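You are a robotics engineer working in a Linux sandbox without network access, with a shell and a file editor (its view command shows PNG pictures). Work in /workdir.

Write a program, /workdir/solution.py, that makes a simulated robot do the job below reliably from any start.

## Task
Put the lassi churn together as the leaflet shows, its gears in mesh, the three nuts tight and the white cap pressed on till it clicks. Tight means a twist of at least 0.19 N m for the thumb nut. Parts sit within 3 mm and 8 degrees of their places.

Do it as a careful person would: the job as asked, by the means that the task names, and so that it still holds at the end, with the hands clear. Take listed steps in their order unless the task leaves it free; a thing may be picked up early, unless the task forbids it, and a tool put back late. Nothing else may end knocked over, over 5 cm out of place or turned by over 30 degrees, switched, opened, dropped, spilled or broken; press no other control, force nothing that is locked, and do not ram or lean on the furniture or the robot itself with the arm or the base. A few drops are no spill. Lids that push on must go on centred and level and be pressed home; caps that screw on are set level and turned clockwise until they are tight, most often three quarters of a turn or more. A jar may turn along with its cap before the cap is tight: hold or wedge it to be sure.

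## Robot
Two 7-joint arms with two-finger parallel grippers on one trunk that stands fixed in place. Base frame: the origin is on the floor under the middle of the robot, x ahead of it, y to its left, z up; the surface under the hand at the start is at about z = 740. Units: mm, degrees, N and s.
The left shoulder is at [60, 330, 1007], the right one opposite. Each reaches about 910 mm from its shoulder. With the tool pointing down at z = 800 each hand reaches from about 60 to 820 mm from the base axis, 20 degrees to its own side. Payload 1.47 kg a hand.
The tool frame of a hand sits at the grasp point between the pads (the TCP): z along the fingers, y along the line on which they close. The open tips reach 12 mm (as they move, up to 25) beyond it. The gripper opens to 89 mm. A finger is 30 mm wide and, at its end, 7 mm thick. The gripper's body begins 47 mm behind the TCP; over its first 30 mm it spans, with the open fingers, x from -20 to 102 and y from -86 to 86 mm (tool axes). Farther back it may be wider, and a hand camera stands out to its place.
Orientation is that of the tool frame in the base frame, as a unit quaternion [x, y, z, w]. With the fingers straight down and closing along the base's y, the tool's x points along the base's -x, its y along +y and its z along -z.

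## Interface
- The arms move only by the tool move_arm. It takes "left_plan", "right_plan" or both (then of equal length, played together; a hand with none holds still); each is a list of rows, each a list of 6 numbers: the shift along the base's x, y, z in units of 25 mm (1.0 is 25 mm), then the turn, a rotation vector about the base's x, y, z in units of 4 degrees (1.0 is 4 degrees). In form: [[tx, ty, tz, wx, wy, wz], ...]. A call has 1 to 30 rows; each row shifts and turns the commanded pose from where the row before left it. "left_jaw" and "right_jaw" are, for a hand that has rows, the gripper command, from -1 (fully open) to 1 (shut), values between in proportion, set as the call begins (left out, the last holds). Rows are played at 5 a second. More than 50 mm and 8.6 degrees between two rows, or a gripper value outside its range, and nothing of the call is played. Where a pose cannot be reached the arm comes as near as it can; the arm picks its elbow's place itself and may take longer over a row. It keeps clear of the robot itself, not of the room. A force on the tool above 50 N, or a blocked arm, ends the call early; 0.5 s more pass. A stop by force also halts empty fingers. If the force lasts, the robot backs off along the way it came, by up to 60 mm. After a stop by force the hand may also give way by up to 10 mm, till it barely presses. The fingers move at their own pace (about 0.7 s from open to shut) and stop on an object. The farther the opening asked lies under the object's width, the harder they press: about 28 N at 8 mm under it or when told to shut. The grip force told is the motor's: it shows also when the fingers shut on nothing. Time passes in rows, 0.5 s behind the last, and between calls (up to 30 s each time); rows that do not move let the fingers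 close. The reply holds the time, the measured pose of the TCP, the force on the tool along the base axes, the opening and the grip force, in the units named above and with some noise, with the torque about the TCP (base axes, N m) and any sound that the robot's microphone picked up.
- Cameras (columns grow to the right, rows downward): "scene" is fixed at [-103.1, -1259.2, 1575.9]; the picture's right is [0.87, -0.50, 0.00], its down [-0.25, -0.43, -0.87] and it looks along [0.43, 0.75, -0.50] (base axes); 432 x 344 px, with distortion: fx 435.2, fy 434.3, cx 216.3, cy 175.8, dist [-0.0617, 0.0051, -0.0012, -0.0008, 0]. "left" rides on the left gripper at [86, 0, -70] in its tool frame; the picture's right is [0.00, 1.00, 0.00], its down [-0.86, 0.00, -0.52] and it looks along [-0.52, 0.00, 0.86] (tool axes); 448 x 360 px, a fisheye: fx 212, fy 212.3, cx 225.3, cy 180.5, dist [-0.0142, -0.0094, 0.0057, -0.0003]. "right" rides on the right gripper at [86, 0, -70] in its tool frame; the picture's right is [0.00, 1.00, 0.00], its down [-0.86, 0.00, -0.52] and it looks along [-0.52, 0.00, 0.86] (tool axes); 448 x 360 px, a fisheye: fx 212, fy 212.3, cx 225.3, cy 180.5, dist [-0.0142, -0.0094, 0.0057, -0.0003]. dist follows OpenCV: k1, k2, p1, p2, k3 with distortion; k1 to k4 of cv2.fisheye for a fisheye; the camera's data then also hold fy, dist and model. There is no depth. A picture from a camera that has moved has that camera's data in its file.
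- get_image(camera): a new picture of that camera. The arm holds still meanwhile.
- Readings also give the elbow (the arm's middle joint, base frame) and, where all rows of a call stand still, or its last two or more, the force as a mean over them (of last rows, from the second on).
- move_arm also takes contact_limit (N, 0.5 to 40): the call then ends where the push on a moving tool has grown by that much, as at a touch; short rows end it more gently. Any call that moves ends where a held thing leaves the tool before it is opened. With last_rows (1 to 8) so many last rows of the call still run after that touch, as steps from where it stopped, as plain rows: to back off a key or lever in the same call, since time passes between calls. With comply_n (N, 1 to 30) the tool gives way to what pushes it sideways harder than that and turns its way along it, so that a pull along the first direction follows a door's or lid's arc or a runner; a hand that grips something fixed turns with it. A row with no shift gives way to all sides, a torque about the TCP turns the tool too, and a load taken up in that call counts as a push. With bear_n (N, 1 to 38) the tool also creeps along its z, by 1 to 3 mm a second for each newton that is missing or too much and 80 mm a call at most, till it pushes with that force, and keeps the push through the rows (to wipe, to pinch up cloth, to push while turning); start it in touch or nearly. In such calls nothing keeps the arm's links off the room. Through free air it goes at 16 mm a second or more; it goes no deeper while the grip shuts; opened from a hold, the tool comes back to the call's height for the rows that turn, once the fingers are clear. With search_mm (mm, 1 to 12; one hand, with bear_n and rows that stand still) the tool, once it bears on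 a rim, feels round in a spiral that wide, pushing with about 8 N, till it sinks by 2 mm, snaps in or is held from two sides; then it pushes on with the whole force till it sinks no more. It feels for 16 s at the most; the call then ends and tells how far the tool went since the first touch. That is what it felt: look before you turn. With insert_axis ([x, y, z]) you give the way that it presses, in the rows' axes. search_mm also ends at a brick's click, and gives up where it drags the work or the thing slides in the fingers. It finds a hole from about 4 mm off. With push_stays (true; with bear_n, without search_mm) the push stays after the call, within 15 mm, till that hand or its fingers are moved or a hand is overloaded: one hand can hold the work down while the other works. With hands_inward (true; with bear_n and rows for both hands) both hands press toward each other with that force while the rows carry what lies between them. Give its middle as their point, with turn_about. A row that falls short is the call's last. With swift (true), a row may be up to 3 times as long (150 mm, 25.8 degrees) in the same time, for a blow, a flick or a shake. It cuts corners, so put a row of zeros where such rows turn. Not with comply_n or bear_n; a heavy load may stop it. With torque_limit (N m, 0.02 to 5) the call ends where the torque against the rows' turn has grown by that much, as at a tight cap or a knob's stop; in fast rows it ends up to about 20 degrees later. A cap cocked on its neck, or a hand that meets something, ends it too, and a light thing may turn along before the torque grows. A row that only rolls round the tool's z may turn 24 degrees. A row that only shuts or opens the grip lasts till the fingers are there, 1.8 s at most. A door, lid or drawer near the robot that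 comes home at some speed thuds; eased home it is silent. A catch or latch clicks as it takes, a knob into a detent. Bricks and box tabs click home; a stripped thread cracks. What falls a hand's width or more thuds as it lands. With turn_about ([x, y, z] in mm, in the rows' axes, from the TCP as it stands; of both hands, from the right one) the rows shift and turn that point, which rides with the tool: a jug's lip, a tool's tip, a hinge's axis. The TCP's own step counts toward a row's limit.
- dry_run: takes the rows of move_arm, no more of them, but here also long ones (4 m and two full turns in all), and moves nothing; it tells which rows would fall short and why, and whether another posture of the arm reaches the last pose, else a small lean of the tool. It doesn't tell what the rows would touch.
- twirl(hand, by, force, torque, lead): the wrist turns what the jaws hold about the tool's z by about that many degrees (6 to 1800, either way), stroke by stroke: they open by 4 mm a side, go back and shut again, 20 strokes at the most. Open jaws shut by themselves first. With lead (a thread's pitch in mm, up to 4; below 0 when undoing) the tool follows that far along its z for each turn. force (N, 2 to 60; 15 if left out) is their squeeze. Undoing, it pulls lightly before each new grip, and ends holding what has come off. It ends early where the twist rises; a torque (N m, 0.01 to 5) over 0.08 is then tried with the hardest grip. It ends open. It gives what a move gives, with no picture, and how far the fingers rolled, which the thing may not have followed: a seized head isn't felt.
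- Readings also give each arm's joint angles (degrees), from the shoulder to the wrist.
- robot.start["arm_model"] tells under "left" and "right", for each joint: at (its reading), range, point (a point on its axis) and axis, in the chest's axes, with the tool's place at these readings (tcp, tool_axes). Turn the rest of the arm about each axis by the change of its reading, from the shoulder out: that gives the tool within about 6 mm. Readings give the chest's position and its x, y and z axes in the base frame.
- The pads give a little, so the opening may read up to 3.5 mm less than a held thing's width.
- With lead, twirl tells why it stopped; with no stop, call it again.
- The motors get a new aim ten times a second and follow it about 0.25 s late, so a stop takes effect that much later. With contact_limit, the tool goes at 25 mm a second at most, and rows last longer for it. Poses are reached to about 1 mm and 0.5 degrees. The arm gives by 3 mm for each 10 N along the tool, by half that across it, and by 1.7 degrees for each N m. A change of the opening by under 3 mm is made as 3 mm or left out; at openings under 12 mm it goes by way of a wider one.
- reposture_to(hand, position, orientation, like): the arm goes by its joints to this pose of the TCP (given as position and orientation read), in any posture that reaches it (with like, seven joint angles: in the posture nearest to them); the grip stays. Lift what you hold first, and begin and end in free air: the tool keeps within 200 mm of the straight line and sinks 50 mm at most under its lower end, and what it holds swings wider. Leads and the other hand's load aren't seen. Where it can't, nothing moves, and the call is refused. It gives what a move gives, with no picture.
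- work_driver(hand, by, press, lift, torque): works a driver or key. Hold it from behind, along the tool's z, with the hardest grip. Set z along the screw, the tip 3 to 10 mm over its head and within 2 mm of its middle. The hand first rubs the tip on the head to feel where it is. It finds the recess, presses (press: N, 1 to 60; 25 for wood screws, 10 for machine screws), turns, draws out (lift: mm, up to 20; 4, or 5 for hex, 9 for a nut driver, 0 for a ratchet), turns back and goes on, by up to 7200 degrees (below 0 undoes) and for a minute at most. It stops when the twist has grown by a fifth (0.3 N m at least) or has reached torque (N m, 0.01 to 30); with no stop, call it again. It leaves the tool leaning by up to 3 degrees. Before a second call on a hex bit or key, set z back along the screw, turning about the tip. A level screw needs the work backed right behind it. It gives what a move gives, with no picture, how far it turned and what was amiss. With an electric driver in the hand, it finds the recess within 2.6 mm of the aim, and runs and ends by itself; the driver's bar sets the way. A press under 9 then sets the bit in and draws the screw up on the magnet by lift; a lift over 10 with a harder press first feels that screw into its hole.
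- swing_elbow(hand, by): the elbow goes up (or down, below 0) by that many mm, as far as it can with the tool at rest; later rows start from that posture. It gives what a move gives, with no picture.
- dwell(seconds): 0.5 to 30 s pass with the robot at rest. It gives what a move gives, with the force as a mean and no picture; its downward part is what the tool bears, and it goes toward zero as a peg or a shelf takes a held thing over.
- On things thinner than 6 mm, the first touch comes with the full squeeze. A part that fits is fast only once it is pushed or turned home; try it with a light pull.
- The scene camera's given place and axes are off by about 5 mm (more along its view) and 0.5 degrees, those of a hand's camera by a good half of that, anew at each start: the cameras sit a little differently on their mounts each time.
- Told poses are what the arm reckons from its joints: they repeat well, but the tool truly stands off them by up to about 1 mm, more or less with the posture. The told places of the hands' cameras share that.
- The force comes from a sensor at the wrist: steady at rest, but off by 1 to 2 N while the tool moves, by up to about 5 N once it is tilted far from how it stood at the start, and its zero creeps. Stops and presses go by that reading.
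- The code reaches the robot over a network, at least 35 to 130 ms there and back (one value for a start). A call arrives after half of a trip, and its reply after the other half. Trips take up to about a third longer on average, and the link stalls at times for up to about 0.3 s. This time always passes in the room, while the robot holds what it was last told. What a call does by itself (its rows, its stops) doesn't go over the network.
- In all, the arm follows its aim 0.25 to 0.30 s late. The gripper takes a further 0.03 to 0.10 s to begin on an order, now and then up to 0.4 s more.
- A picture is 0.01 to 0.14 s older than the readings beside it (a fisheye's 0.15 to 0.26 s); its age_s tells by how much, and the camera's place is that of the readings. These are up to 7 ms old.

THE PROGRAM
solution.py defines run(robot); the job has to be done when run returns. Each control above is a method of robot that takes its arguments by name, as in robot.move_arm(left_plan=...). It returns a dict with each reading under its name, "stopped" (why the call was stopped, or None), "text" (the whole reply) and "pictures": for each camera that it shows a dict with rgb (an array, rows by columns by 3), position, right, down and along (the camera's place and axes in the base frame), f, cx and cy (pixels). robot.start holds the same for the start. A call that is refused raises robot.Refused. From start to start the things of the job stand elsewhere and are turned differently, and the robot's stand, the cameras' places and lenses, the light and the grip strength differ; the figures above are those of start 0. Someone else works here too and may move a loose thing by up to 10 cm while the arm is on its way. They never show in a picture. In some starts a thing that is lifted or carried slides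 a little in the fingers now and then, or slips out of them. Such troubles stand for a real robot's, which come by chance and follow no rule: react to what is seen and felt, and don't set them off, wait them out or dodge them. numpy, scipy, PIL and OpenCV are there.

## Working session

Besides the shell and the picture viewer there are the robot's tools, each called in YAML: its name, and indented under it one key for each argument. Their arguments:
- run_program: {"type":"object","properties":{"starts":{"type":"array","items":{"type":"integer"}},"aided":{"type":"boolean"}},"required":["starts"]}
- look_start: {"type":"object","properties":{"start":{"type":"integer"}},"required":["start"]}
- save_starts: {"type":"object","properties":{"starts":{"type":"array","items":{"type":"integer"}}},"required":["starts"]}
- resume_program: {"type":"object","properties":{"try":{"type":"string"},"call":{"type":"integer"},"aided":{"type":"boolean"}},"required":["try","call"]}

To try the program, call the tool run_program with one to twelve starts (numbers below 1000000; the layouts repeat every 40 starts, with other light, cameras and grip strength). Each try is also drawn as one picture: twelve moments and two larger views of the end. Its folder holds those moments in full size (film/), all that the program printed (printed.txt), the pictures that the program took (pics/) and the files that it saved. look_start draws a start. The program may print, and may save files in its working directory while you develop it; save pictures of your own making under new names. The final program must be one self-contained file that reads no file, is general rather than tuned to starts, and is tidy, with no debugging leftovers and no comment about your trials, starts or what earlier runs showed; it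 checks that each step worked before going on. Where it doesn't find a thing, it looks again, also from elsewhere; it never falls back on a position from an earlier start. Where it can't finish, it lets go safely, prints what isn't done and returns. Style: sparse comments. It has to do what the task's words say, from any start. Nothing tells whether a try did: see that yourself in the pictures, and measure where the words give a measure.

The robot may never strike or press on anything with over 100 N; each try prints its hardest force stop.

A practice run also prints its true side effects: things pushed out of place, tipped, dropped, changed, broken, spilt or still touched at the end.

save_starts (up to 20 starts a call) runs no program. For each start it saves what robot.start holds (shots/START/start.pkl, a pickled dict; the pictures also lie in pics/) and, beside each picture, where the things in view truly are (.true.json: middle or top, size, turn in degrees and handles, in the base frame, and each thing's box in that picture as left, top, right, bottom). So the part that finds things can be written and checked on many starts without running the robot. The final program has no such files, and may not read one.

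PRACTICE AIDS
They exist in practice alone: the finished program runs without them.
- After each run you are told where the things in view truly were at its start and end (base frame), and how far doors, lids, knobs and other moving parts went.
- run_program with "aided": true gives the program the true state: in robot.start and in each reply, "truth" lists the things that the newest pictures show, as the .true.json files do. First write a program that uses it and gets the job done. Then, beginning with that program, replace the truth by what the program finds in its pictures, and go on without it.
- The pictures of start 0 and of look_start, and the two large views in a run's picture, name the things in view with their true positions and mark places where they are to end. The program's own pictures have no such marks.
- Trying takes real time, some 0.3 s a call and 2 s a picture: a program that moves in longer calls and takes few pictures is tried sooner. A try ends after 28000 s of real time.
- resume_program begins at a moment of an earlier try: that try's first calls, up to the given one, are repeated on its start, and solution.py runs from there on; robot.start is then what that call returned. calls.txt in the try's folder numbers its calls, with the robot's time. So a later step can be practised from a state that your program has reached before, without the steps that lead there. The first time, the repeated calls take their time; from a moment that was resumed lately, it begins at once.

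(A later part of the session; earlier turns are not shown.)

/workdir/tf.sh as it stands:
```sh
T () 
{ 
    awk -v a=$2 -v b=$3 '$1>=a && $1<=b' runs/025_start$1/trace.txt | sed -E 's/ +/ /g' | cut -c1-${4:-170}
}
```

run_program:
  starts: [40,43,46,48,51,54,90,113,118]
  aided: true

```text
start 40: the program ran to its end; ended at 1416 s after 891 calls; force stops 0; side effects: none; picture: runs/026_start40/film.png
truly, at the start (base frame, mm): churn pot middle [531.0, -44.0, 788.0], turned -93.0 degrees; whisk shaft middle [610.0, -220.0, 801.0], turned -90.0 degrees; whisk star middle [691.0, -302.0, 747.0], turned 156.0 degrees; whisk star middle [680.0, -392.0, 752.0], turned -10.0 degrees; whisk sleeve middle [478.0, -254.0, 758.0], turned 85.0 degrees; gear deck middle [557.0, 233.0, 772.0], turned -90.0 degrees; small gear middle [449.0, -430.0, 757.0], turned 134.0 degrees; middle gear middle [555.0, -313.0, 757.0], turned 177.0 degrees; large gear middle [552.0, -449.0, 776.0], turned -83.0 degrees; cover spacer middle [360.0, -167.0, 748.0], turned 21.0 degrees; cover spacer middle [323.0, -320.0, 747.0], turned 90.0 degrees; cover spacer middle [337.0, -367.0, 758.0], turned -113.0 degrees; gear cover middle [362.0, 179.0, 762.0], turned -36.0 degrees; churn crank middle [365.0, 22.0, 756.0], turned 123.0 degrees; thumb nut middle [429.0, -251.0, 757.0], turned -97.0 degrees; thumb nut middle [421.0, -316.0, 757.0], turned -26.0 degrees
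truly, at the end (base frame, mm): churn pot middle [531.0, -44.0, 788.0], turned -94.0 degrees; gear deck middle [532.0, -44.0, 841.0], turned -94.0 degrees; small gear middle [531.0, -43.0, 837.0], turned 175.0 degrees; middle gear middle [559.0, -62.0, 837.0], turned -162.0 degrees; large gear middle [528.0, -95.0, 856.0], turned -105.0 degrees; cover spacer middle [479.0, -60.0, 838.0], turned 29.0 degrees; cover spacer middle [575.0, -107.0, 838.0], turned -51.0 degrees; cover spacer middle [564.0, -12.0, 838.0], turned -116.0 degrees; gear cover middle [529.0, -58.0, 854.0], turned -94.0 degrees; churn crank middle [495.0, -86.0, 881.0], turned 165.0 degrees; thumb nut middle [575.0, -107.0, 857.0], turned -114.0 degrees; thumb nut middle [564.0, -12.0, 857.0], turned -34.0 degrees; crank cap middle [528.0, -95.0, 883.0], turned -80.0 degrees; gear board middle [495.0, -320.0, 756.0], turned -90.0 degrees; deck board middle [485.0, 234.0, 749.0], turned -90.0 degrees
The churn is put together.

start 43: the program ran to its end; ended at 1657 s after 920 calls; force stops 0; side effects: none; picture: runs/026_start43/film.png
truly, at the start (base frame, mm): churn pot middle [613.0, 116.0, 788.0], turned -92.0 degrees; whisk shaft middle [660.0, -70.0, 801.0], turned -90.0 degrees; whisk star middle [660.0, -155.0, 757.0], turned -90.0 degrees; whisk star middle [708.0, -281.0, 756.0], turned -120.0 degrees; whisk sleeve middle [533.0, -68.0, 758.0], turned -25.0 degrees; gear deck middle [604.0, 396.0, 772.0], turned -88.0 degrees; small gear middle [565.0, -209.0, 757.0], turned 89.0 degrees; middle gear middle [454.0, -185.0, 757.0], turned 92.0 degrees; large gear middle [561.0, -288.0, 776.0], turned 69.0 degrees; cover spacer middle [395.0, -8.0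, 747.0], turned 5.0 degrees; cover spacer middle [449.0, -70.0, 758.0], turned -10.0 degrees; cover spacer middle [451.0, -123.0, 758.0], turned 87.0 degrees; gear cover middle [391.0, 491.0, 765.0], turned -52.0 degrees; churn crank middle [373.0, 215.0, 761.0], turned 66.0 degrees; thumb nut middle [388.0, -72.0, 757.0], turned 162.0 degrees; thumb nut middle [390.0, -241.0, 757.0], turned -144.0 degrees
truly, at the end (base frame, mm): churn pot middle [556.0, 72.0, 788.0], turned -92.0 degrees; gear deck middle [556.0, 73.0, 841.0], turned -92.0 degrees; small gear middle [556.0, 72.0, 837.0], turned -177.0 degrees; middle gear middle [584.0, 55.0, 837.0], turned 72.0 degrees; large gear middle [554.0, 22.0, 856.0], turned 82.0 degrees; cover spacer middle [503.0, 55.0, 838.0], turned 51.0 degrees; cover spacer middle [586.0, 106.0, 838.0], turned 89.0 degrees; gear cover middle [554.0, 60.0, 854.0], turned -92.0 degrees; churn crank middle [520.0, 26.0, 881.0], turned 173.0 degrees; thumb nut middle [503.0, 54.0, 857.0], turned 154.0 degrees; thumb nut middle [587.0, 106.0, 857.0], turned -150.0 degrees; thumb nut middle [602.0, 11.0, 857.0], turned 139.0 degrees; crank cap middle [554.0, 22.0, 883.0], turned -64.0 degrees; deck board middle [532.0, 394.0, 749.0], turned -88.0 degrees
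The churn is put together.

start 46: the program ran to its end; ended at 1366 s after 829 calls; force stops 0; side effects: none; picture: runs/026_start46/film.png
truly, at the start (base frame, mm): churn pot middle [567.0, 166.0, 788.0], turned -88.0 degrees; whisk shaft middle [610.0, -20.0, 801.0], turned -90.0 degrees; whisk star middle [701.0, -134.0, 747.0], turned 101.0 degrees; whisk star middle [630.0, -221.0, 757.0], turned -9.0 degrees; whisk sleeve middle [486.0, -205.0, 758.0], turned 32.0 degrees; gear deck middle [565.0, 444.0, 772.0], turned -88.0 degrees; small gear middle [438.0, -236.0, 757.0], turned 95.0 degrees; middle gear middle [502.0, -90.0, 757.0], turned -145.0 degrees; large gear middle [532.0, -9.0, 776.0], turned 178.0 degrees; cover spacer middle [350.0, -212.0, 758.0], turned -47.0 degrees; cover spacer middle [392.0, -181.0, 758.0], turned 179.0 degrees; cover spacer middle [477.0, 5.0, 758.0], turned 44.0 degrees; gear cover middle [375.0, 405.0, 758.0], turned 174.0 degrees; churn crank middle [374.0, 269.0, 762.0], turned -95.0 degrees; thumb nut middle [500.0, -154.0, 757.0], turned 21.0 degrees; thumb nut middle [418.0, -77.0, 757.0], turned -110.0 degrees
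truly, at the end (base frame, mm): churn pot middle [491.0, 141.0, 788.0], turned -87.0 degrees; gear deck middle [491.0, 142.0, 841.0], turned -87.0 degrees; small gear middle [491.0, 141.0, 837.0], turned -177.0 degrees; middle gear middle [521.0, 127.0, 837.0], turned 142.0 degrees; large gear middle [493.0, 91.0, 856.0], turned -176.0 degrees; cover spacer middle [519.0, 177.0, 838.0], turned 173.0 degrees; gear cover middle [490.0, 128.0, 854.0], turned -87.0 degrees; churn crank middle [459.0, 89.0, 881.0], turned -177.0 degrees; thumb nut middle [542.0, 84.0, 857.0], turned -1.0 degrees; thumb nut middle [519.0, 177.0, 857.0], turned -81.0 degrees; thumb nut middle [440.0, 119.0, 857.0], turned 108.0 degrees; crank cap middle [493.0, 91.0, 883.0], turned 24.0 degrees; deck board middle [493.0, 442.0, 749.0], turned -88.0 degrees
The churn is put together.

start 48: the program ran to its end; ended at 1075 s after 549 calls; force stops 0; side effects: none; picture: runs/026_start48/film.png
truly, at the start (base frame, mm): churn pot middle [550.0, -42.0, 788.0], turned -92.0 degrees; whisk shaft middle [610.0, -220.0, 801.0], turned -90.0 degrees; whisk star middle [698.0, -387.0, 747.0], turned 128.0 degrees; whisk star middle [610.0, -405.0, 757.0], turned -90.0 degrees; whisk sleeve middle [534.0, -372.0, 758.0], turned 111.0 degrees; gear deck middle [556.0, 269.0, 772.0], turned -90.0 degrees; small gear middle [330.0, -261.0, 755.0], turned -34.0 degrees; middle gear middle [494.0, -310.0, 757.0], turned -150.0 degrees; large gear middle [483.0, -444.0, 776.0], turned 144.0 degrees; cover spacer middle [412.0, -371.0, 758.0], turned 150.0 degrees; cover spacer middle [434.0, -167.0, 748.0], turned -156.0 degrees; cover spacer middle [562.0, -191.0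, 758.0], turned 128.0 degrees; gear cover middle [395.0, 344.0, 766.0], turned -90.0 degrees; churn crank middle [381.0, -56.0, 756.0], turned -74.0 degrees; thumb nut middle [513.0, -238.0, 757.0], turned 58.0 degrees; thumb nut middle [347.0, -329.0, 757.0], turned -90.0 degrees
truly, at the end (base frame, mm): churn pot middle [550.0, -42.0, 788.0], turned -92.0 degrees; whisk shaft middle [550.0, -41.0, 795.0], turned -91.0 degrees; gear deck middle [550.0, -41.0, 841.0], turned -92.0 degrees; small gear middle [330.0, -261.0, 755.0], turned -33.0 degrees; middle gear middle [494.0, -310.0, 757.0], turned -150.0 degrees; large gear middle [483.0, -444.0, 776.0], turned 144.0 degrees; cover spacer middle [412.0, -371.0, 758.0], turned 150.0 degrees; cover spacer middle [562.0, -191.0, 758.0], turned 128.0 degrees; gear cover middle [395.0, 344.0, 766.0], turned -90.0 degrees; churn crank middle [381.0, -56.0, 756.0], turned -74.0 degrees; thumb nut middle [513.0, -238.0, 757.0], turned 58.0 degrees; thumb nut middle [347.0, -329.0, 757.0], turned -90.0 degrees; thumb nut middle [443.0, -236.0, 757.0], turned 177.0 degrees; crank cap middle [323.0, -364.0, 748.0], turned 11.0 degrees; gear board middle [495.0, -320.0, 756.0], turned -90.0 degrees; deck board middle [484.0, 269.0, 749.0], turned -90.0 degrees
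Stopped: the small gear could not be fitted
Not fitted: small gear, middle gear, large gear, spacer, spacer, spacer, cover, nut, nut, nut, crank, cap.

start 51: the program ran to its end; ended at 942 s after 539 calls; force stops 0; side effects: none; picture: runs/026_start51/film.png
truly, at the start (base frame, mm): churn pot middle [588.0, 115.0, 788.0], turned -85.0 degrees; whisk shaft middle [660.0, -70.0, 801.0], turned -90.0 degrees; whisk star middle [754.0, -215.0, 747.0], turned -14.0 degrees; whisk star middle [660.0, -255.0, 757.0], turned -90.0 degrees; whisk sleeve middle [594.0, -47.0, 758.0], turned -140.0 degrees; gear deck middle [619.0, 400.0, 772.0], turned -91.0 degrees; small gear middle [380.0, -228.0, 755.0], turned 52.0 degrees; middle gear middle [612.0, -123.0, 757.0], turned 60.0 degrees; large gear middle [531.0, -235.0, 776.0], turned 86.0 degrees; cover spacer middle [444.0, -186.0, 758.0], turned 155.0 degrees; cover spacer middle [543.0, -89.0, 758.0], turned 20.0 degrees; cover spacer middle [404.0, -158.0, 758.0], turned 75.0 degrees; gear cover middle [432.0, 500.0, 766.0], turned -71.0 degrees; churn crank middle [450.0, 325.0, 769.0], turned -91.0 degrees; thumb nut middle [484.0, -72.0, 757.0], turned 145.0 degrees; thumb nut middle [437.0, -302.0, 757.0], turned 26.0 degrees
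truly, at the end (base frame, mm): churn pot middle [552.0, 81.0, 788.0], turned -84.0 degrees; whisk shaft middle [552.0, 81.0, 795.0], turned -82.0 degrees; gear deck middle [553.0, 82.0, 841.0], turned -84.0 degrees; small gear middle [618.0, 57.0, 837.0], turned 158.0 degrees; middle gear middle [612.0, -123.0, 757.0], turned 60.0 degrees; large gear middle [531.0, -235.0, 776.0], turned 86.0 degrees; cover spacer middle [444.0, -186.0, 758.0], turned 155.0 degrees; cover spacer middle [543.0, -89.0, 758.0], turned 20.0 degrees; cover spacer middle [404.0, -158.0, 758.0], turned 75.0 degrees; churn crank middle [450.0, 325.0, 769.0], turned -91.0 degrees; thumb nut middle [484.0, -72.0, 757.0], turned 145.0 degrees; thumb nut middle [437.0, -302.0, 757.0], turned 26.0 degrees; thumb nut middle [391.0, -86.0, 757.0], turned 102.0 degrees; crank cap middle [679.0, -312.0, 758.0], turned -86.0 degrees; deck board middle [547.0, 400.0, 749.0], turned -91.0 degrees
Stopped: the small gear could not be fitted
Not fitted: small gear, middle gear, large gear, spacer, spacer, spacer, cover, nut, nut, nut, crank, cap.

start 54: the program ran to its end; ended at 1387 s after 848 calls; force stops 0; side effects: none; picture: runs/026_start54/film.png
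truly, at the start (base frame, mm): churn pot middle [540.0, 14.0, 788.0], turned -85.0 degrees; whisk shaft middle [610.0, -170.0, 801.0], turned -90.0 degrees; whisk star middle [677.0, -291.0, 752.0], turned 128.0 degrees; whisk star middle [672.0, -379.0, 753.0], turned -103.0 degrees; whisk sleeve middle [436.0, -356.0, 758.0], turned 152.0 degrees; gear deck middle [572.0, 290.0, 772.0], turned -90.0 degrees; small gear middle [516.0, -252.0, 757.0], turned -95.0 degrees; middle gear middle [334.0, -129.0, 755.0], turned 14.0 degrees; large gear middle [521.0, -323.0, 776.0], turned 7.0 degrees; cover spacer middle [324.0, -343.0, 748.0], turned -159.0 degrees; cover spacer middle [392.0, -335.0, 758.0], turned 126.0 degrees; cover spacer middle [520.0, -174.0, 758.0], turned 61.0 degrees; gear cover middle [378.0, 402.0, 766.0], turned 108.0 degrees; churn crank middle [339.0, 145.0, 762.0], turned -125.0 degrees; thumb nut middle [471.0, -159.0, 757.0], turned 109.0 degrees; thumb nut middle [342.0, -403.0, 757.0], turned -72.0 degrees
truly, at the end (base frame, mm): churn pot middle [541.0, 14.0, 788.0], turned -85.0 degrees; whisk shaft middle [541.0, 14.0, 795.0], turned -86.0 degrees; gear deck middle [542.0, 14.0, 841.0], turned -85.0 degrees; small gear middle [541.0, 14.0, 837.0], turned 4.0 degrees; middle gear middle [572.0, 0.0, 837.0], turned 25.0 degrees; large gear middle [546.0, -37.0, 856.0], turned 3.0 degrees; cover spacer middle [569.0, 50.0, 838.0], turned 84.0 degrees; gear cover middle [540.0, 1.0, 854.0], turned -86.0 degrees; churn crank middle [511.0, -38.0, 881.0], turned -177.0 degrees; thumb nut middle [569.0, 50.0, 857.0], turned 135.0 degrees; thumb nut middle [491.0, -10.0, 857.0], turned -80.0 degrees; thumb nut middle [594.0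, -42.0, 857.0], turned 135.0 degrees; crank cap middle [546.0, -37.0, 883.0], turned 153.0 degrees; deck board middle [500.0, 290.0, 749.0], turned -90.0 degrees; gear board middle [495.0, -270.0, 756.0], turned -90.0 degrees
The churn is put together.

start 90: the program ran to its end; ended at 1821 s after 1105 calls; force stops 0; side effects: none; picture: runs/026_start90/film.png
truly, at the start (base frame, mm): churn pot middle [595.0, 110.0, 788.0], turned -90.0 degrees; whisk shaft middle [660.0, -70.0, 801.0], turned -90.0 degrees; whisk star middle [660.0, -155.0, 757.0], turned -90.0 degrees; whisk star middle [698.0, -253.0, 757.0], turned 73.0 degrees; whisk sleeve middle [420.0, -2.0, 750.0], turned 171.0 degrees; gear deck middle [669.0, 465.0, 772.0], turned -26.0 degrees; small gear middle [416.0, -292.0, 757.0], turned -106.0 degrees; middle gear middle [464.0, -129.0, 757.0], turned -130.0 degrees; large gear middle [607.0, -281.0, 776.0], turned -72.0 degrees; cover spacer middle [475.0, -41.0, 758.0], turned -107.0 degrees; cover spacer middle [360.0, -213.0, 747.0], turned 174.0 degrees; cover spacer middle [526.0, -158.0, 758.0], turned -118.0 degrees; gear cover middle [433.0, 449.0, 766.0], turned -172.0 degrees; churn crank middle [470.0, 188.0, 756.0], turned -109.0 degrees; thumb nut middle [399.0, -117.0, 757.0], turned -109.0 degrees; thumb nut middle [433.0, -223.0, 757.0], turned -28.0 degrees
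truly, at the end (base frame, mm): churn pot middle [560.0, 74.0, 788.0], turned -91.0 degrees; gear deck middle [560.0, 74.0, 841.0], turned -91.0 degrees; small gear middle [560.0, 74.0, 837.0], turned 179.0 degrees; middle gear middle [588.0, 57.0, 837.0], turned -158.0 degrees; large gear middle [559.0, 23.0, 856.0], turned -124.0 degrees; cover spacer middle [606.0, 12.0, 838.0], turned -8.0 degrees; cover spacer middle [507.0, 55.0, 838.0], turned -71.0 degrees; cover spacer middle [590.0, 107.0, 838.0], turned -119.0 degrees; gear cover middle [558.0, 60.0, 854.0], turned -91.0 degrees; churn crank middle [530.0, 43.0, 880.0], turned 146.0 degrees; thumb nut middle [507.0, 55.0, 857.0], turned -122.0 degrees; thumb nut middle [590.0, 107.0, 857.0], turned -42.0 degrees; thumb nut middle [606.0, 13.0, 857.0], turned -131.0 degrees; deck board middle [550.0, 390.0, 749.0], turned -90.0 degrees
Stopped: the cap could not be fitted
Not fitted: cap.

start 113: the program ran to its end; ended at 1753 s after 1066 calls; force stops 0; side effects: none; picture: runs/026_start113/film.png
truly, at the start (base frame, mm): churn pot middle [503.0, 64.0, 788.0], turned 24.0 degrees; whisk shaft middle [654.0, -133.0, 801.0], turned -90.0 degrees; whisk star middle [695.0, -240.0, 757.0], turned -99.0 degrees; whisk star middle [721.0, -345.0, 752.0], turned -56.0 degrees; whisk sleeve middle [358.0, -231.0, 750.0], turned -80.0 degrees; gear deck middle [604.0, 343.0, 772.0], turned -91.0 degrees; small gear middle [600.0, -149.0, 757.0], turned -120.0 degrees; middle gear middle [372.0, -161.0, 754.0], turned -154.0 degrees; large gear middle [534.0, -355.0, 776.0], turned 143.0 degrees; cover spacer middle [553.0, -208.0, 758.0], turned -93.0 degrees; cover spacer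 middle [462.0, -284.0, 758.0], turned 93.0 degrees; cover spacer middle [574.0, -264.0, 758.0], turned 99.0 degrees; gear cover middle [367.0, 463.0, 758.0], turned -33.0 degrees; churn crank middle [407.0, 272.0, 769.0], turned -48.0 degrees; thumb nut middle [415.0, -275.0, 757.0], turned -112.0 degrees; thumb nut middle [414.0, -321.0, 757.0], turned 169.0 degrees
truly, at the end (base frame, mm): churn pot middle [503.0, 64.0, 788.0], turned 24.0 degrees; gear deck middle [503.0, 64.0, 841.0], turned -156.0 degrees; small gear middle [503.0, 64.0, 837.0], turned 26.0 degrees; middle gear middle [500.0, 32.0, 837.0], turned 54.0 degrees; large gear middle [457.0, 44.0, 856.0], turned 109.0 degrees; cover spacer middle [546.0, 50.0, 838.0], turned -97.0 degrees; gear cover middle [490.0, 61.0, 854.0], turned -156.0 degrees; churn crank middle [446.0, 77.0, 881.0], turned 109.0 degrees; thumb nut middle [546.0, 50.0, 857.0], turned -126.0 degrees; thumb nut middle [464.0, 104.0, 857.0], turned 162.0 degrees; thumb nut middle [467.0, -4.0, 857.0], turned -138.0 degrees; crank cap middle [457.0, 44.0, 883.0], turned 38.0 degrees; deck board middle [532.0, 344.0, 749.0], turned -91.0 degrees
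The churn is put together.

start 118: the program ran to its end; ended at 1408 s after 846 calls; force stops 0; side effects: none; picture: runs/026_start118/film.png
truly, at the start (base frame, mm): churn pot middle [593.0, -18.0, 788.0], turned 1.0 degrees; whisk shaft middle [760.0, -170.0, 801.0], turned -90.0 degrees; whisk star middle [751.0, -308.0, 757.0], turned 77.0 degrees; whisk star middle [825.0, -398.0, 747.0], turned 125.0 degrees; whisk sleeve middle [499.0, -179.0, 758.0], turned 79.0 degrees; gear deck middle [782.0, 373.0, 771.0], turned -110.0 degrees; small gear middle [667.0, -144.0, 757.0], turned -79.0 degrees; middle gear middle [680.0, -250.0, 757.0], turned -90.0 degrees; large gear middle [675.0, -406.0, 776.0], turned 144.0 degrees; cover spacer middle [575.0, -356.0, 758.0], turned 131.0 degrees; cover spacer middle [501.0, -252.0, 758.0], turned -65.0 degrees; cover spacer middle [602.0, -209.0, 758.0], turned 139.0 degrees; gear cover middle [561.0, 312.0, 764.0], turned -76.0 degrees; churn crank middle [570.0, 138.0, 756.0], turned 63.0 degrees; thumb nut middle [499.0, -134.0, 757.0], turned 25.0 degrees; thumb nut middle [499.0, -399.0, 757.0], turned -169.0 degrees
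truly, at the end (base frame, mm): churn pot middle [593.0, -18.0, 788.0], turned 1.0 degrees; whisk shaft middle [593.0, -18.0, 795.0], turned -89.0 degrees; gear deck middle [593.0, -18.0, 841.0], turned -180.0 degrees; small gear middle [593.0, -18.0, 837.0], turned -4.0 degrees; middle gear middle [577.0, -47.0, 837.0], turned -77.0 degrees; large gear middle [542.0, -18.0, 856.0], turned 173.0 degrees; cover spacer middle [573.0, 35.0, 838.0], turned -68.0 degrees; cover spacer middle [628.0, -47.0, 838.0], turned 156.0 degrees; gear cover middle [580.0, -15.0, 854.0], turned -180.0 degrees; churn crank middle [546.0, 16.0, 881.0], turned 83.0 degrees; thumb nut middle [573.0, 34.0, 857.0], turned 18.0 degrees; thumb nut middle [534.0, -66.0, 857.0], turned 179.0 degrees; thumb nut middle [627.0, -48.0, 857.0], turned 90.0 degrees
The churn is put together.
```

```bash
cd /workdir; sed -i 's/025/026/' tf.sh; cat tr.sh; ./tr.sh 26 2>&1 | cut -c1-900
```

```text
#!/bin/bash
# tr.sh RUN : troubles per start
for d in runs/$(printf %03d $1)_start*; do echo "== ${d##*start} $(grep 'END real' $d/trace.txt | awk '{print $2"s sim",$5"s real"}')"; grep -E 'PRINT|REFUSED|Error|force on|blocked|thud' $d/trace.txt | sed -E 's/^ *([0-9]+) +[0-9]+ +(PRINT )?/\1 /' | awk '{n=$1;$1="";if($0==p){c++}else{if(p!="")print "  "f p (c>1?" x"c:"");p=$0;c=1;f=n}}END{print "  "f p (c>1?" x"c:"")}' | cut -c1-150 | sed 's/Not fitted.*//' ; done
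== 113 1752s sim 3743s real
  309 deck: the deck has slid in the fingers
  334 deck: the deck slipped out of the fingers
  902 nut: the nut slipped out of the fingers
  1066 The churn is put together.
== 118 1408s sim 3448s real
  752 REFUSED reposture_to it found no way there; nothing moved
  845 The churn is put together.
== 40 1416s sim 3383s real
  891 The churn is put together.
== 43 1657s sim 5140s real
  920 The churn is put together.
== 46 1366s sim 3319s real
  829 The churn is put together.
== 48 1075s sim 1332s real
  246 small gear: the left arm was held up on its way x16
  546 Stopped: the small gear could not be fitted
  549 
== 51 942s sim 1256s real
  283 small gear: the small gear slipped out of the fingers
  286 small gear: the right arm was held up on its way
  537 small gear: the small gear is not to be seen
  537 Stopped: the small gear could not be fitted
  539 
== 54 1387s sim 3156s real
  277 middle gear: the middle gear is no longer where it was
  848 The churn is put together.
== 90 1821s sim 3623s real
  1103 cap: the cap is not to be seen
  1103 Stopped: the cap could not be fitted
  1105 
```

```bash
cd /workdir && . ./tf.sh; T 48 228 275 200; echo; T 51 255 330 200; cat src/g_arm.py
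```

```text
 237 360 recognise => small gear [234, 237] [ 333.9 -261.3 749.7] y150.5 t32.7 s1.14 ERR[ 0.1 -0.3 0.6] y3.5 T32
 237 360 locate => small gear real 630
 237 360 take left small gear [ 319.4 -261.3 772.3] h-174 t33 skew 0 hold [-0. -0. 26.9] h36 t0 w34.6 o50.6
 244 384 > move_arm {} left hand out of reach, approached as far as the arm can: row 3 (row 3: the arm would meet the other arm; short by 6.0 mm and 0.0 degrees)
 246 386 PRINT small gear: the left arm was held up on its way
 257 405 recognise => small gear [254, 257] [ 333.8 -261.2 749.5] y150.5 t32.0 s1.18 ERR[ 0.1 -0.2 0.5] y3.5 T32
 257 405 locate => small gear real 677
 257 405 take left small gear [ 319.6 -261.2 772.3] h-173 t32 skew -0 hold [-0. -0. 26.9] h36 t0 w34.6 o50.6
 264 429 > move_arm {} left hand out of reach, approached as far as the arm can: row 4 (row 4: the arm would meet the other arm; short by 13.0 mm and 0.0 degrees)
 266 431 PRINT small gear: the left arm was held up on its way

 265 415 recognise => small gear [262, 265] [ 384. -228.3 749.9] y47.3 t31.9 s1.16 ERR[ 0.3 -0.3 0.8] y-4.7 T31
 265 415 locate => small gear real 697
 265 415 take right small gear [ 364.8 -226.3 779.6] h-74 t34 skew -0 hold [ 1. 1.8 35.4] h-120 t5 w19 o35
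 271 433 refit => small gear [271] d[-0.8 2.5 -0. -0. 0. 0.5] s0.47 ov0.62 ERR[-0.5 2.1 0.8] y-4.3 T31
 273 436 lower => 0.5 at [ 364.5 -224.2 780.1] h-74 t34 F[ 0.3 0.2 -0.1]
 274 438 take => w18.9 F[0.1 0.2 0. ] grip 28.1
 276 438 refit => HELD small gear [276] d[ 1. 0. 0. 0. 0. -0.3] s0.41 ERR[-0.3 3.2 0.8] y-4.1 T30
 283 451 PRINT small gear: the small gear slipped out of the fingers
 284 452 > move_arm {} stopped in row 1 (right hand): the held thing left the tool
 286 454 PRINT small gear: the right arm was held up on its way
 327 511 find_plate => deck [551.5 82.9 829.4] y-83.7 t0.5 s0.60
 327 511 find_plate => cover [443.9 466.2 756.6] y-71.5 t0.2 s0.47
 327 511 survey => [('middle gear', [612.0, -122.0]), ('large gear', [532.0, -234.0]), ('spacer', [404.0, -158.0]), ('spacer', [544.0, -88.0]), ('spacer', [444.0, -186.0]), ('nut', [438.0, -302.0]), (
# ---------------------------------------------------------------- the arms

WRIST = np.array([0, 0, -247.0])


class Mishap(Exception):
    """A step did not work out; it may be tried again."""


class Slip(Mishap):
    """The part has left the fingers."""


def pointing(heading, pitch=0.0):
    """Tool orientation with the fingers down and the camera looking along the heading; pitch lowers the camera."""
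    return turn(z=heading) @ turn(y=180 - pitch)


def heading_of(tool):
    return yaw_of(tool @ turn(y=180))


class Arm:
    def __init__(self, robot, side):
        self.robot, self.side = robot, side
        self.camera = Camera()
        model = robot.start['arm_model'][side]
        chest = shift(*robot.start['chest position'])
        chest[:3, :3] = Rotation.from_matrix(np.transpose(robot.start['chest axes'])).as_matrix()
        self.pivots, self.axes = apply(chest, model['point']), unit(np.array(model['axis']) @ chest[:3, :3].T)
        self.model_joints, self.limits = np.array(model['at']), np.array(model['range'])
        self.model_tool = chest @ shift(*model['tcp'])
        self.model_tool[:3, :3] = chest[:3, :3] @ Rotation.from_matrix(np.transpose(model['tool_axes'])).as_matrix()
        self.shoulder = self.pivots[1]
        self.read(robot.start)
        self.aim = self.pose
        self.held = None  # a part whose pose is given in the tool's frame
        self.grip = self.origin = None  # how and where it was taken
        self.clarity = 0.0  # how well it showed in the fingers then
        self.sight = View(robot.start['pictures'][side], self.camera, self.pose, self.opening)
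        outside = np.sign(self.shoulder[1])
        self.rest = shift(330, 520 * outside, 1020) @ pointing(-90 * outside)

    def read(self, reply):
        side = self.side
        self.pose = shift(*reply[side + '_position'])
        self.pose[:3, :3] = Rotation.from_quat(reply[side + '_orientation']).as_matrix()
        self.force, self.moment = np.array(reply[side + '_contact_force']), np.array(reply[side + '_moment'])
        self.opening, self.joints = reply[side + '_gripper_width'], np.array(reply[side + '_joint angles'])
        self.text, self.stopped = reply['text'], reply['stopped']
        return self.stopped

    def forward(self, joints):
        """Tool pose, and each joint's pivot and axis, at these joint angles."""
        chain, pivots, axes = np.eye(4), [], []
        for pivot, axis, angle in zip(self.pivots, self.axes, joints - self.model_joints):
            pivots.append(apply(chain, pivot))
            axes.append(chain[:3, :3] @ axis)
            link = turn(*axis * angle)
            link[:3, 3] = pivot - link[:3, :3] @ pivot
            chain = chain @ link
        return chain @ self.model_tool, np.array(pivots), np.array(axes)

    def may_reach(self, tools):
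        return np.linalg.norm(apply_each(tools, WRIST[None])[..., 0, :] - self.shoulder, axis=-1) < 735

    def posture(self, tool, roll_room=12.0):
        """Elbow-up joint angles for a tool pose; None if they are near a limit, a stretched arm or a flipped wrist."""
        if not self.may_reach(tool):
            return None
        outward = bearing(apply(tool, WRIST) - self.shoulder)
        sense = np.sign(self.axes[0, 2])
        joints = np.array([sense * outward, 25, 0, 100, 0, 55, sense * (180 - (heading_of(tool) - outward) % 360)])
        for _ in range(16):
            reached, pivots, axes = self.forward(joints)
            error = between(reached, tool) / [5, 5, 5, 1, 1, 1]
            if np.linalg.norm(error) < 0.1:
                joints[6] = wrap(joints[6])
                easy = 20 < joints[3] < 171 and 14 < joints[5] < 160 and abs(joints[4]) < 120
                return joints if easy and abs(joints[6]) < self.limits[6, 1] - roll_room else None
            slopes = np.r_[np.radians(np.cross(axes, reached[:3, 3] - pivots).T) / 5, axes.T]
            slopes[:, 2] = 0
            step = slopes.T @ np.linalg.solve(slopes @ slopes.T + 1e-4 * np.eye(6), error)
            joints = joints + step * min(1, 25 / abs(step).max())
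        return None

    def reaches(self, *tools):
        return all(self.posture(tool) is not None for tool in tools)

    def play(self, steps, opening=None, **options):
        """Runs rows given in mm and degrees; tells why they were stopped, if they were."""
        order = {self.side + '_plan': (np.array(steps, float) / [25, 25, 25, 4, 4, 4]).tolist()}
        if opening is not None:
            order[self.side + '_jaw'] = float(np.clip(1 - opening / 44.5, -1, 1))
        start = self.aim
        self.read(self.robot.move_arm(**order, **options))
        for step in steps:
            self.aim = nudged(self.aim, np.array(step, float))
        if 'bear_n' in options or self.stopped and 'contact_limit' not in options:
            self.aim = self.pose
        elif self.stopped:
            way = between(start, self.aim)
            self.aim = nudged(start, way * (between(start, self.pose) @ way) / (way @ way + 1e-9))
        return self.stopped

    def move(self, *goals, pace=30.0, spin=8.0, rest=0, **options):
        """Goes straight from pose to pose, `pace` mm and `spin` degrees a row at most."""
        steps = []
        for way in map(between, (self.aim, *goals), goals):
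            count = int(np.ceil(max(np.linalg.norm(way[:3]) / pace, np.linalg.norm(way[3:]) / spin) - 1e-3))
            steps += [way / max(count, 1)] * count
        steps += [np.zeros(6)] * max(rest, not steps)
        for first in range(0, len(steps), 30):
            if self.play(steps[first:first + 30], **options):
                break
        return self.stopped

    def rise(self, height, **options):
        return self.move(shift(z=height) @ self.aim, **options)

    def roll(self, angle, spin=23.5, **options):
        """Turns the hand about its own axis; with the fingers down, a positive angle is clockwise."""
        count = int(abs(angle) // spin) + 1
        return self.play([np.r_[0, 0, 0, self.aim[:3, 2] * angle / count]] * count, **options)

    def roll_room(self):
        """The least and the greatest angle by which the hand can roll."""
        sense = np.sign(self.axes[6] @ self.model_tool[:3, 2])
        return np.sort(sense * (self.limits[6] - self.joints[6])) + [18, -18]

    def swing(self, goal):
        """Goes to a pose by the joints, ending elbow up."""
        joints = self.posture(goal, roll_room=3)
        if joints is None:
            raise Mishap(f'the {self.side} arm cannot reach {goal[:3, 3].round()}')
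        try:
            self.read(self.robot.reposture_to(hand=self.side, position=goal[:3, 3].tolist(), like=joints.tolist(),
                                              orientation=Rotation.from_matrix(goal[:3, :3]).as_quat().tolist()))
        except self.robot.Refused:
            return self.move(goal)
        self.aim = self.pose if self.stopped else goal
        return self.stopped

    def back_off(self):
        """Rises a little, and takes aim anew from where the tool really is."""
        self.aim = self.pose
        self.rise(25, pace=10)
        self.swing(shift(z=5) @ self.pose)

    def set_fingers(self, opening):
        self.play(np.zeros((4, 6)), opening)

    def look(self):
        self.play(np.zeros((1, 6)))
        picture = self.robot.get_image(camera=self.side)['pictures'][self.side]
        return View(picture, self.camera, self.pose, self.opening, self.held)
```

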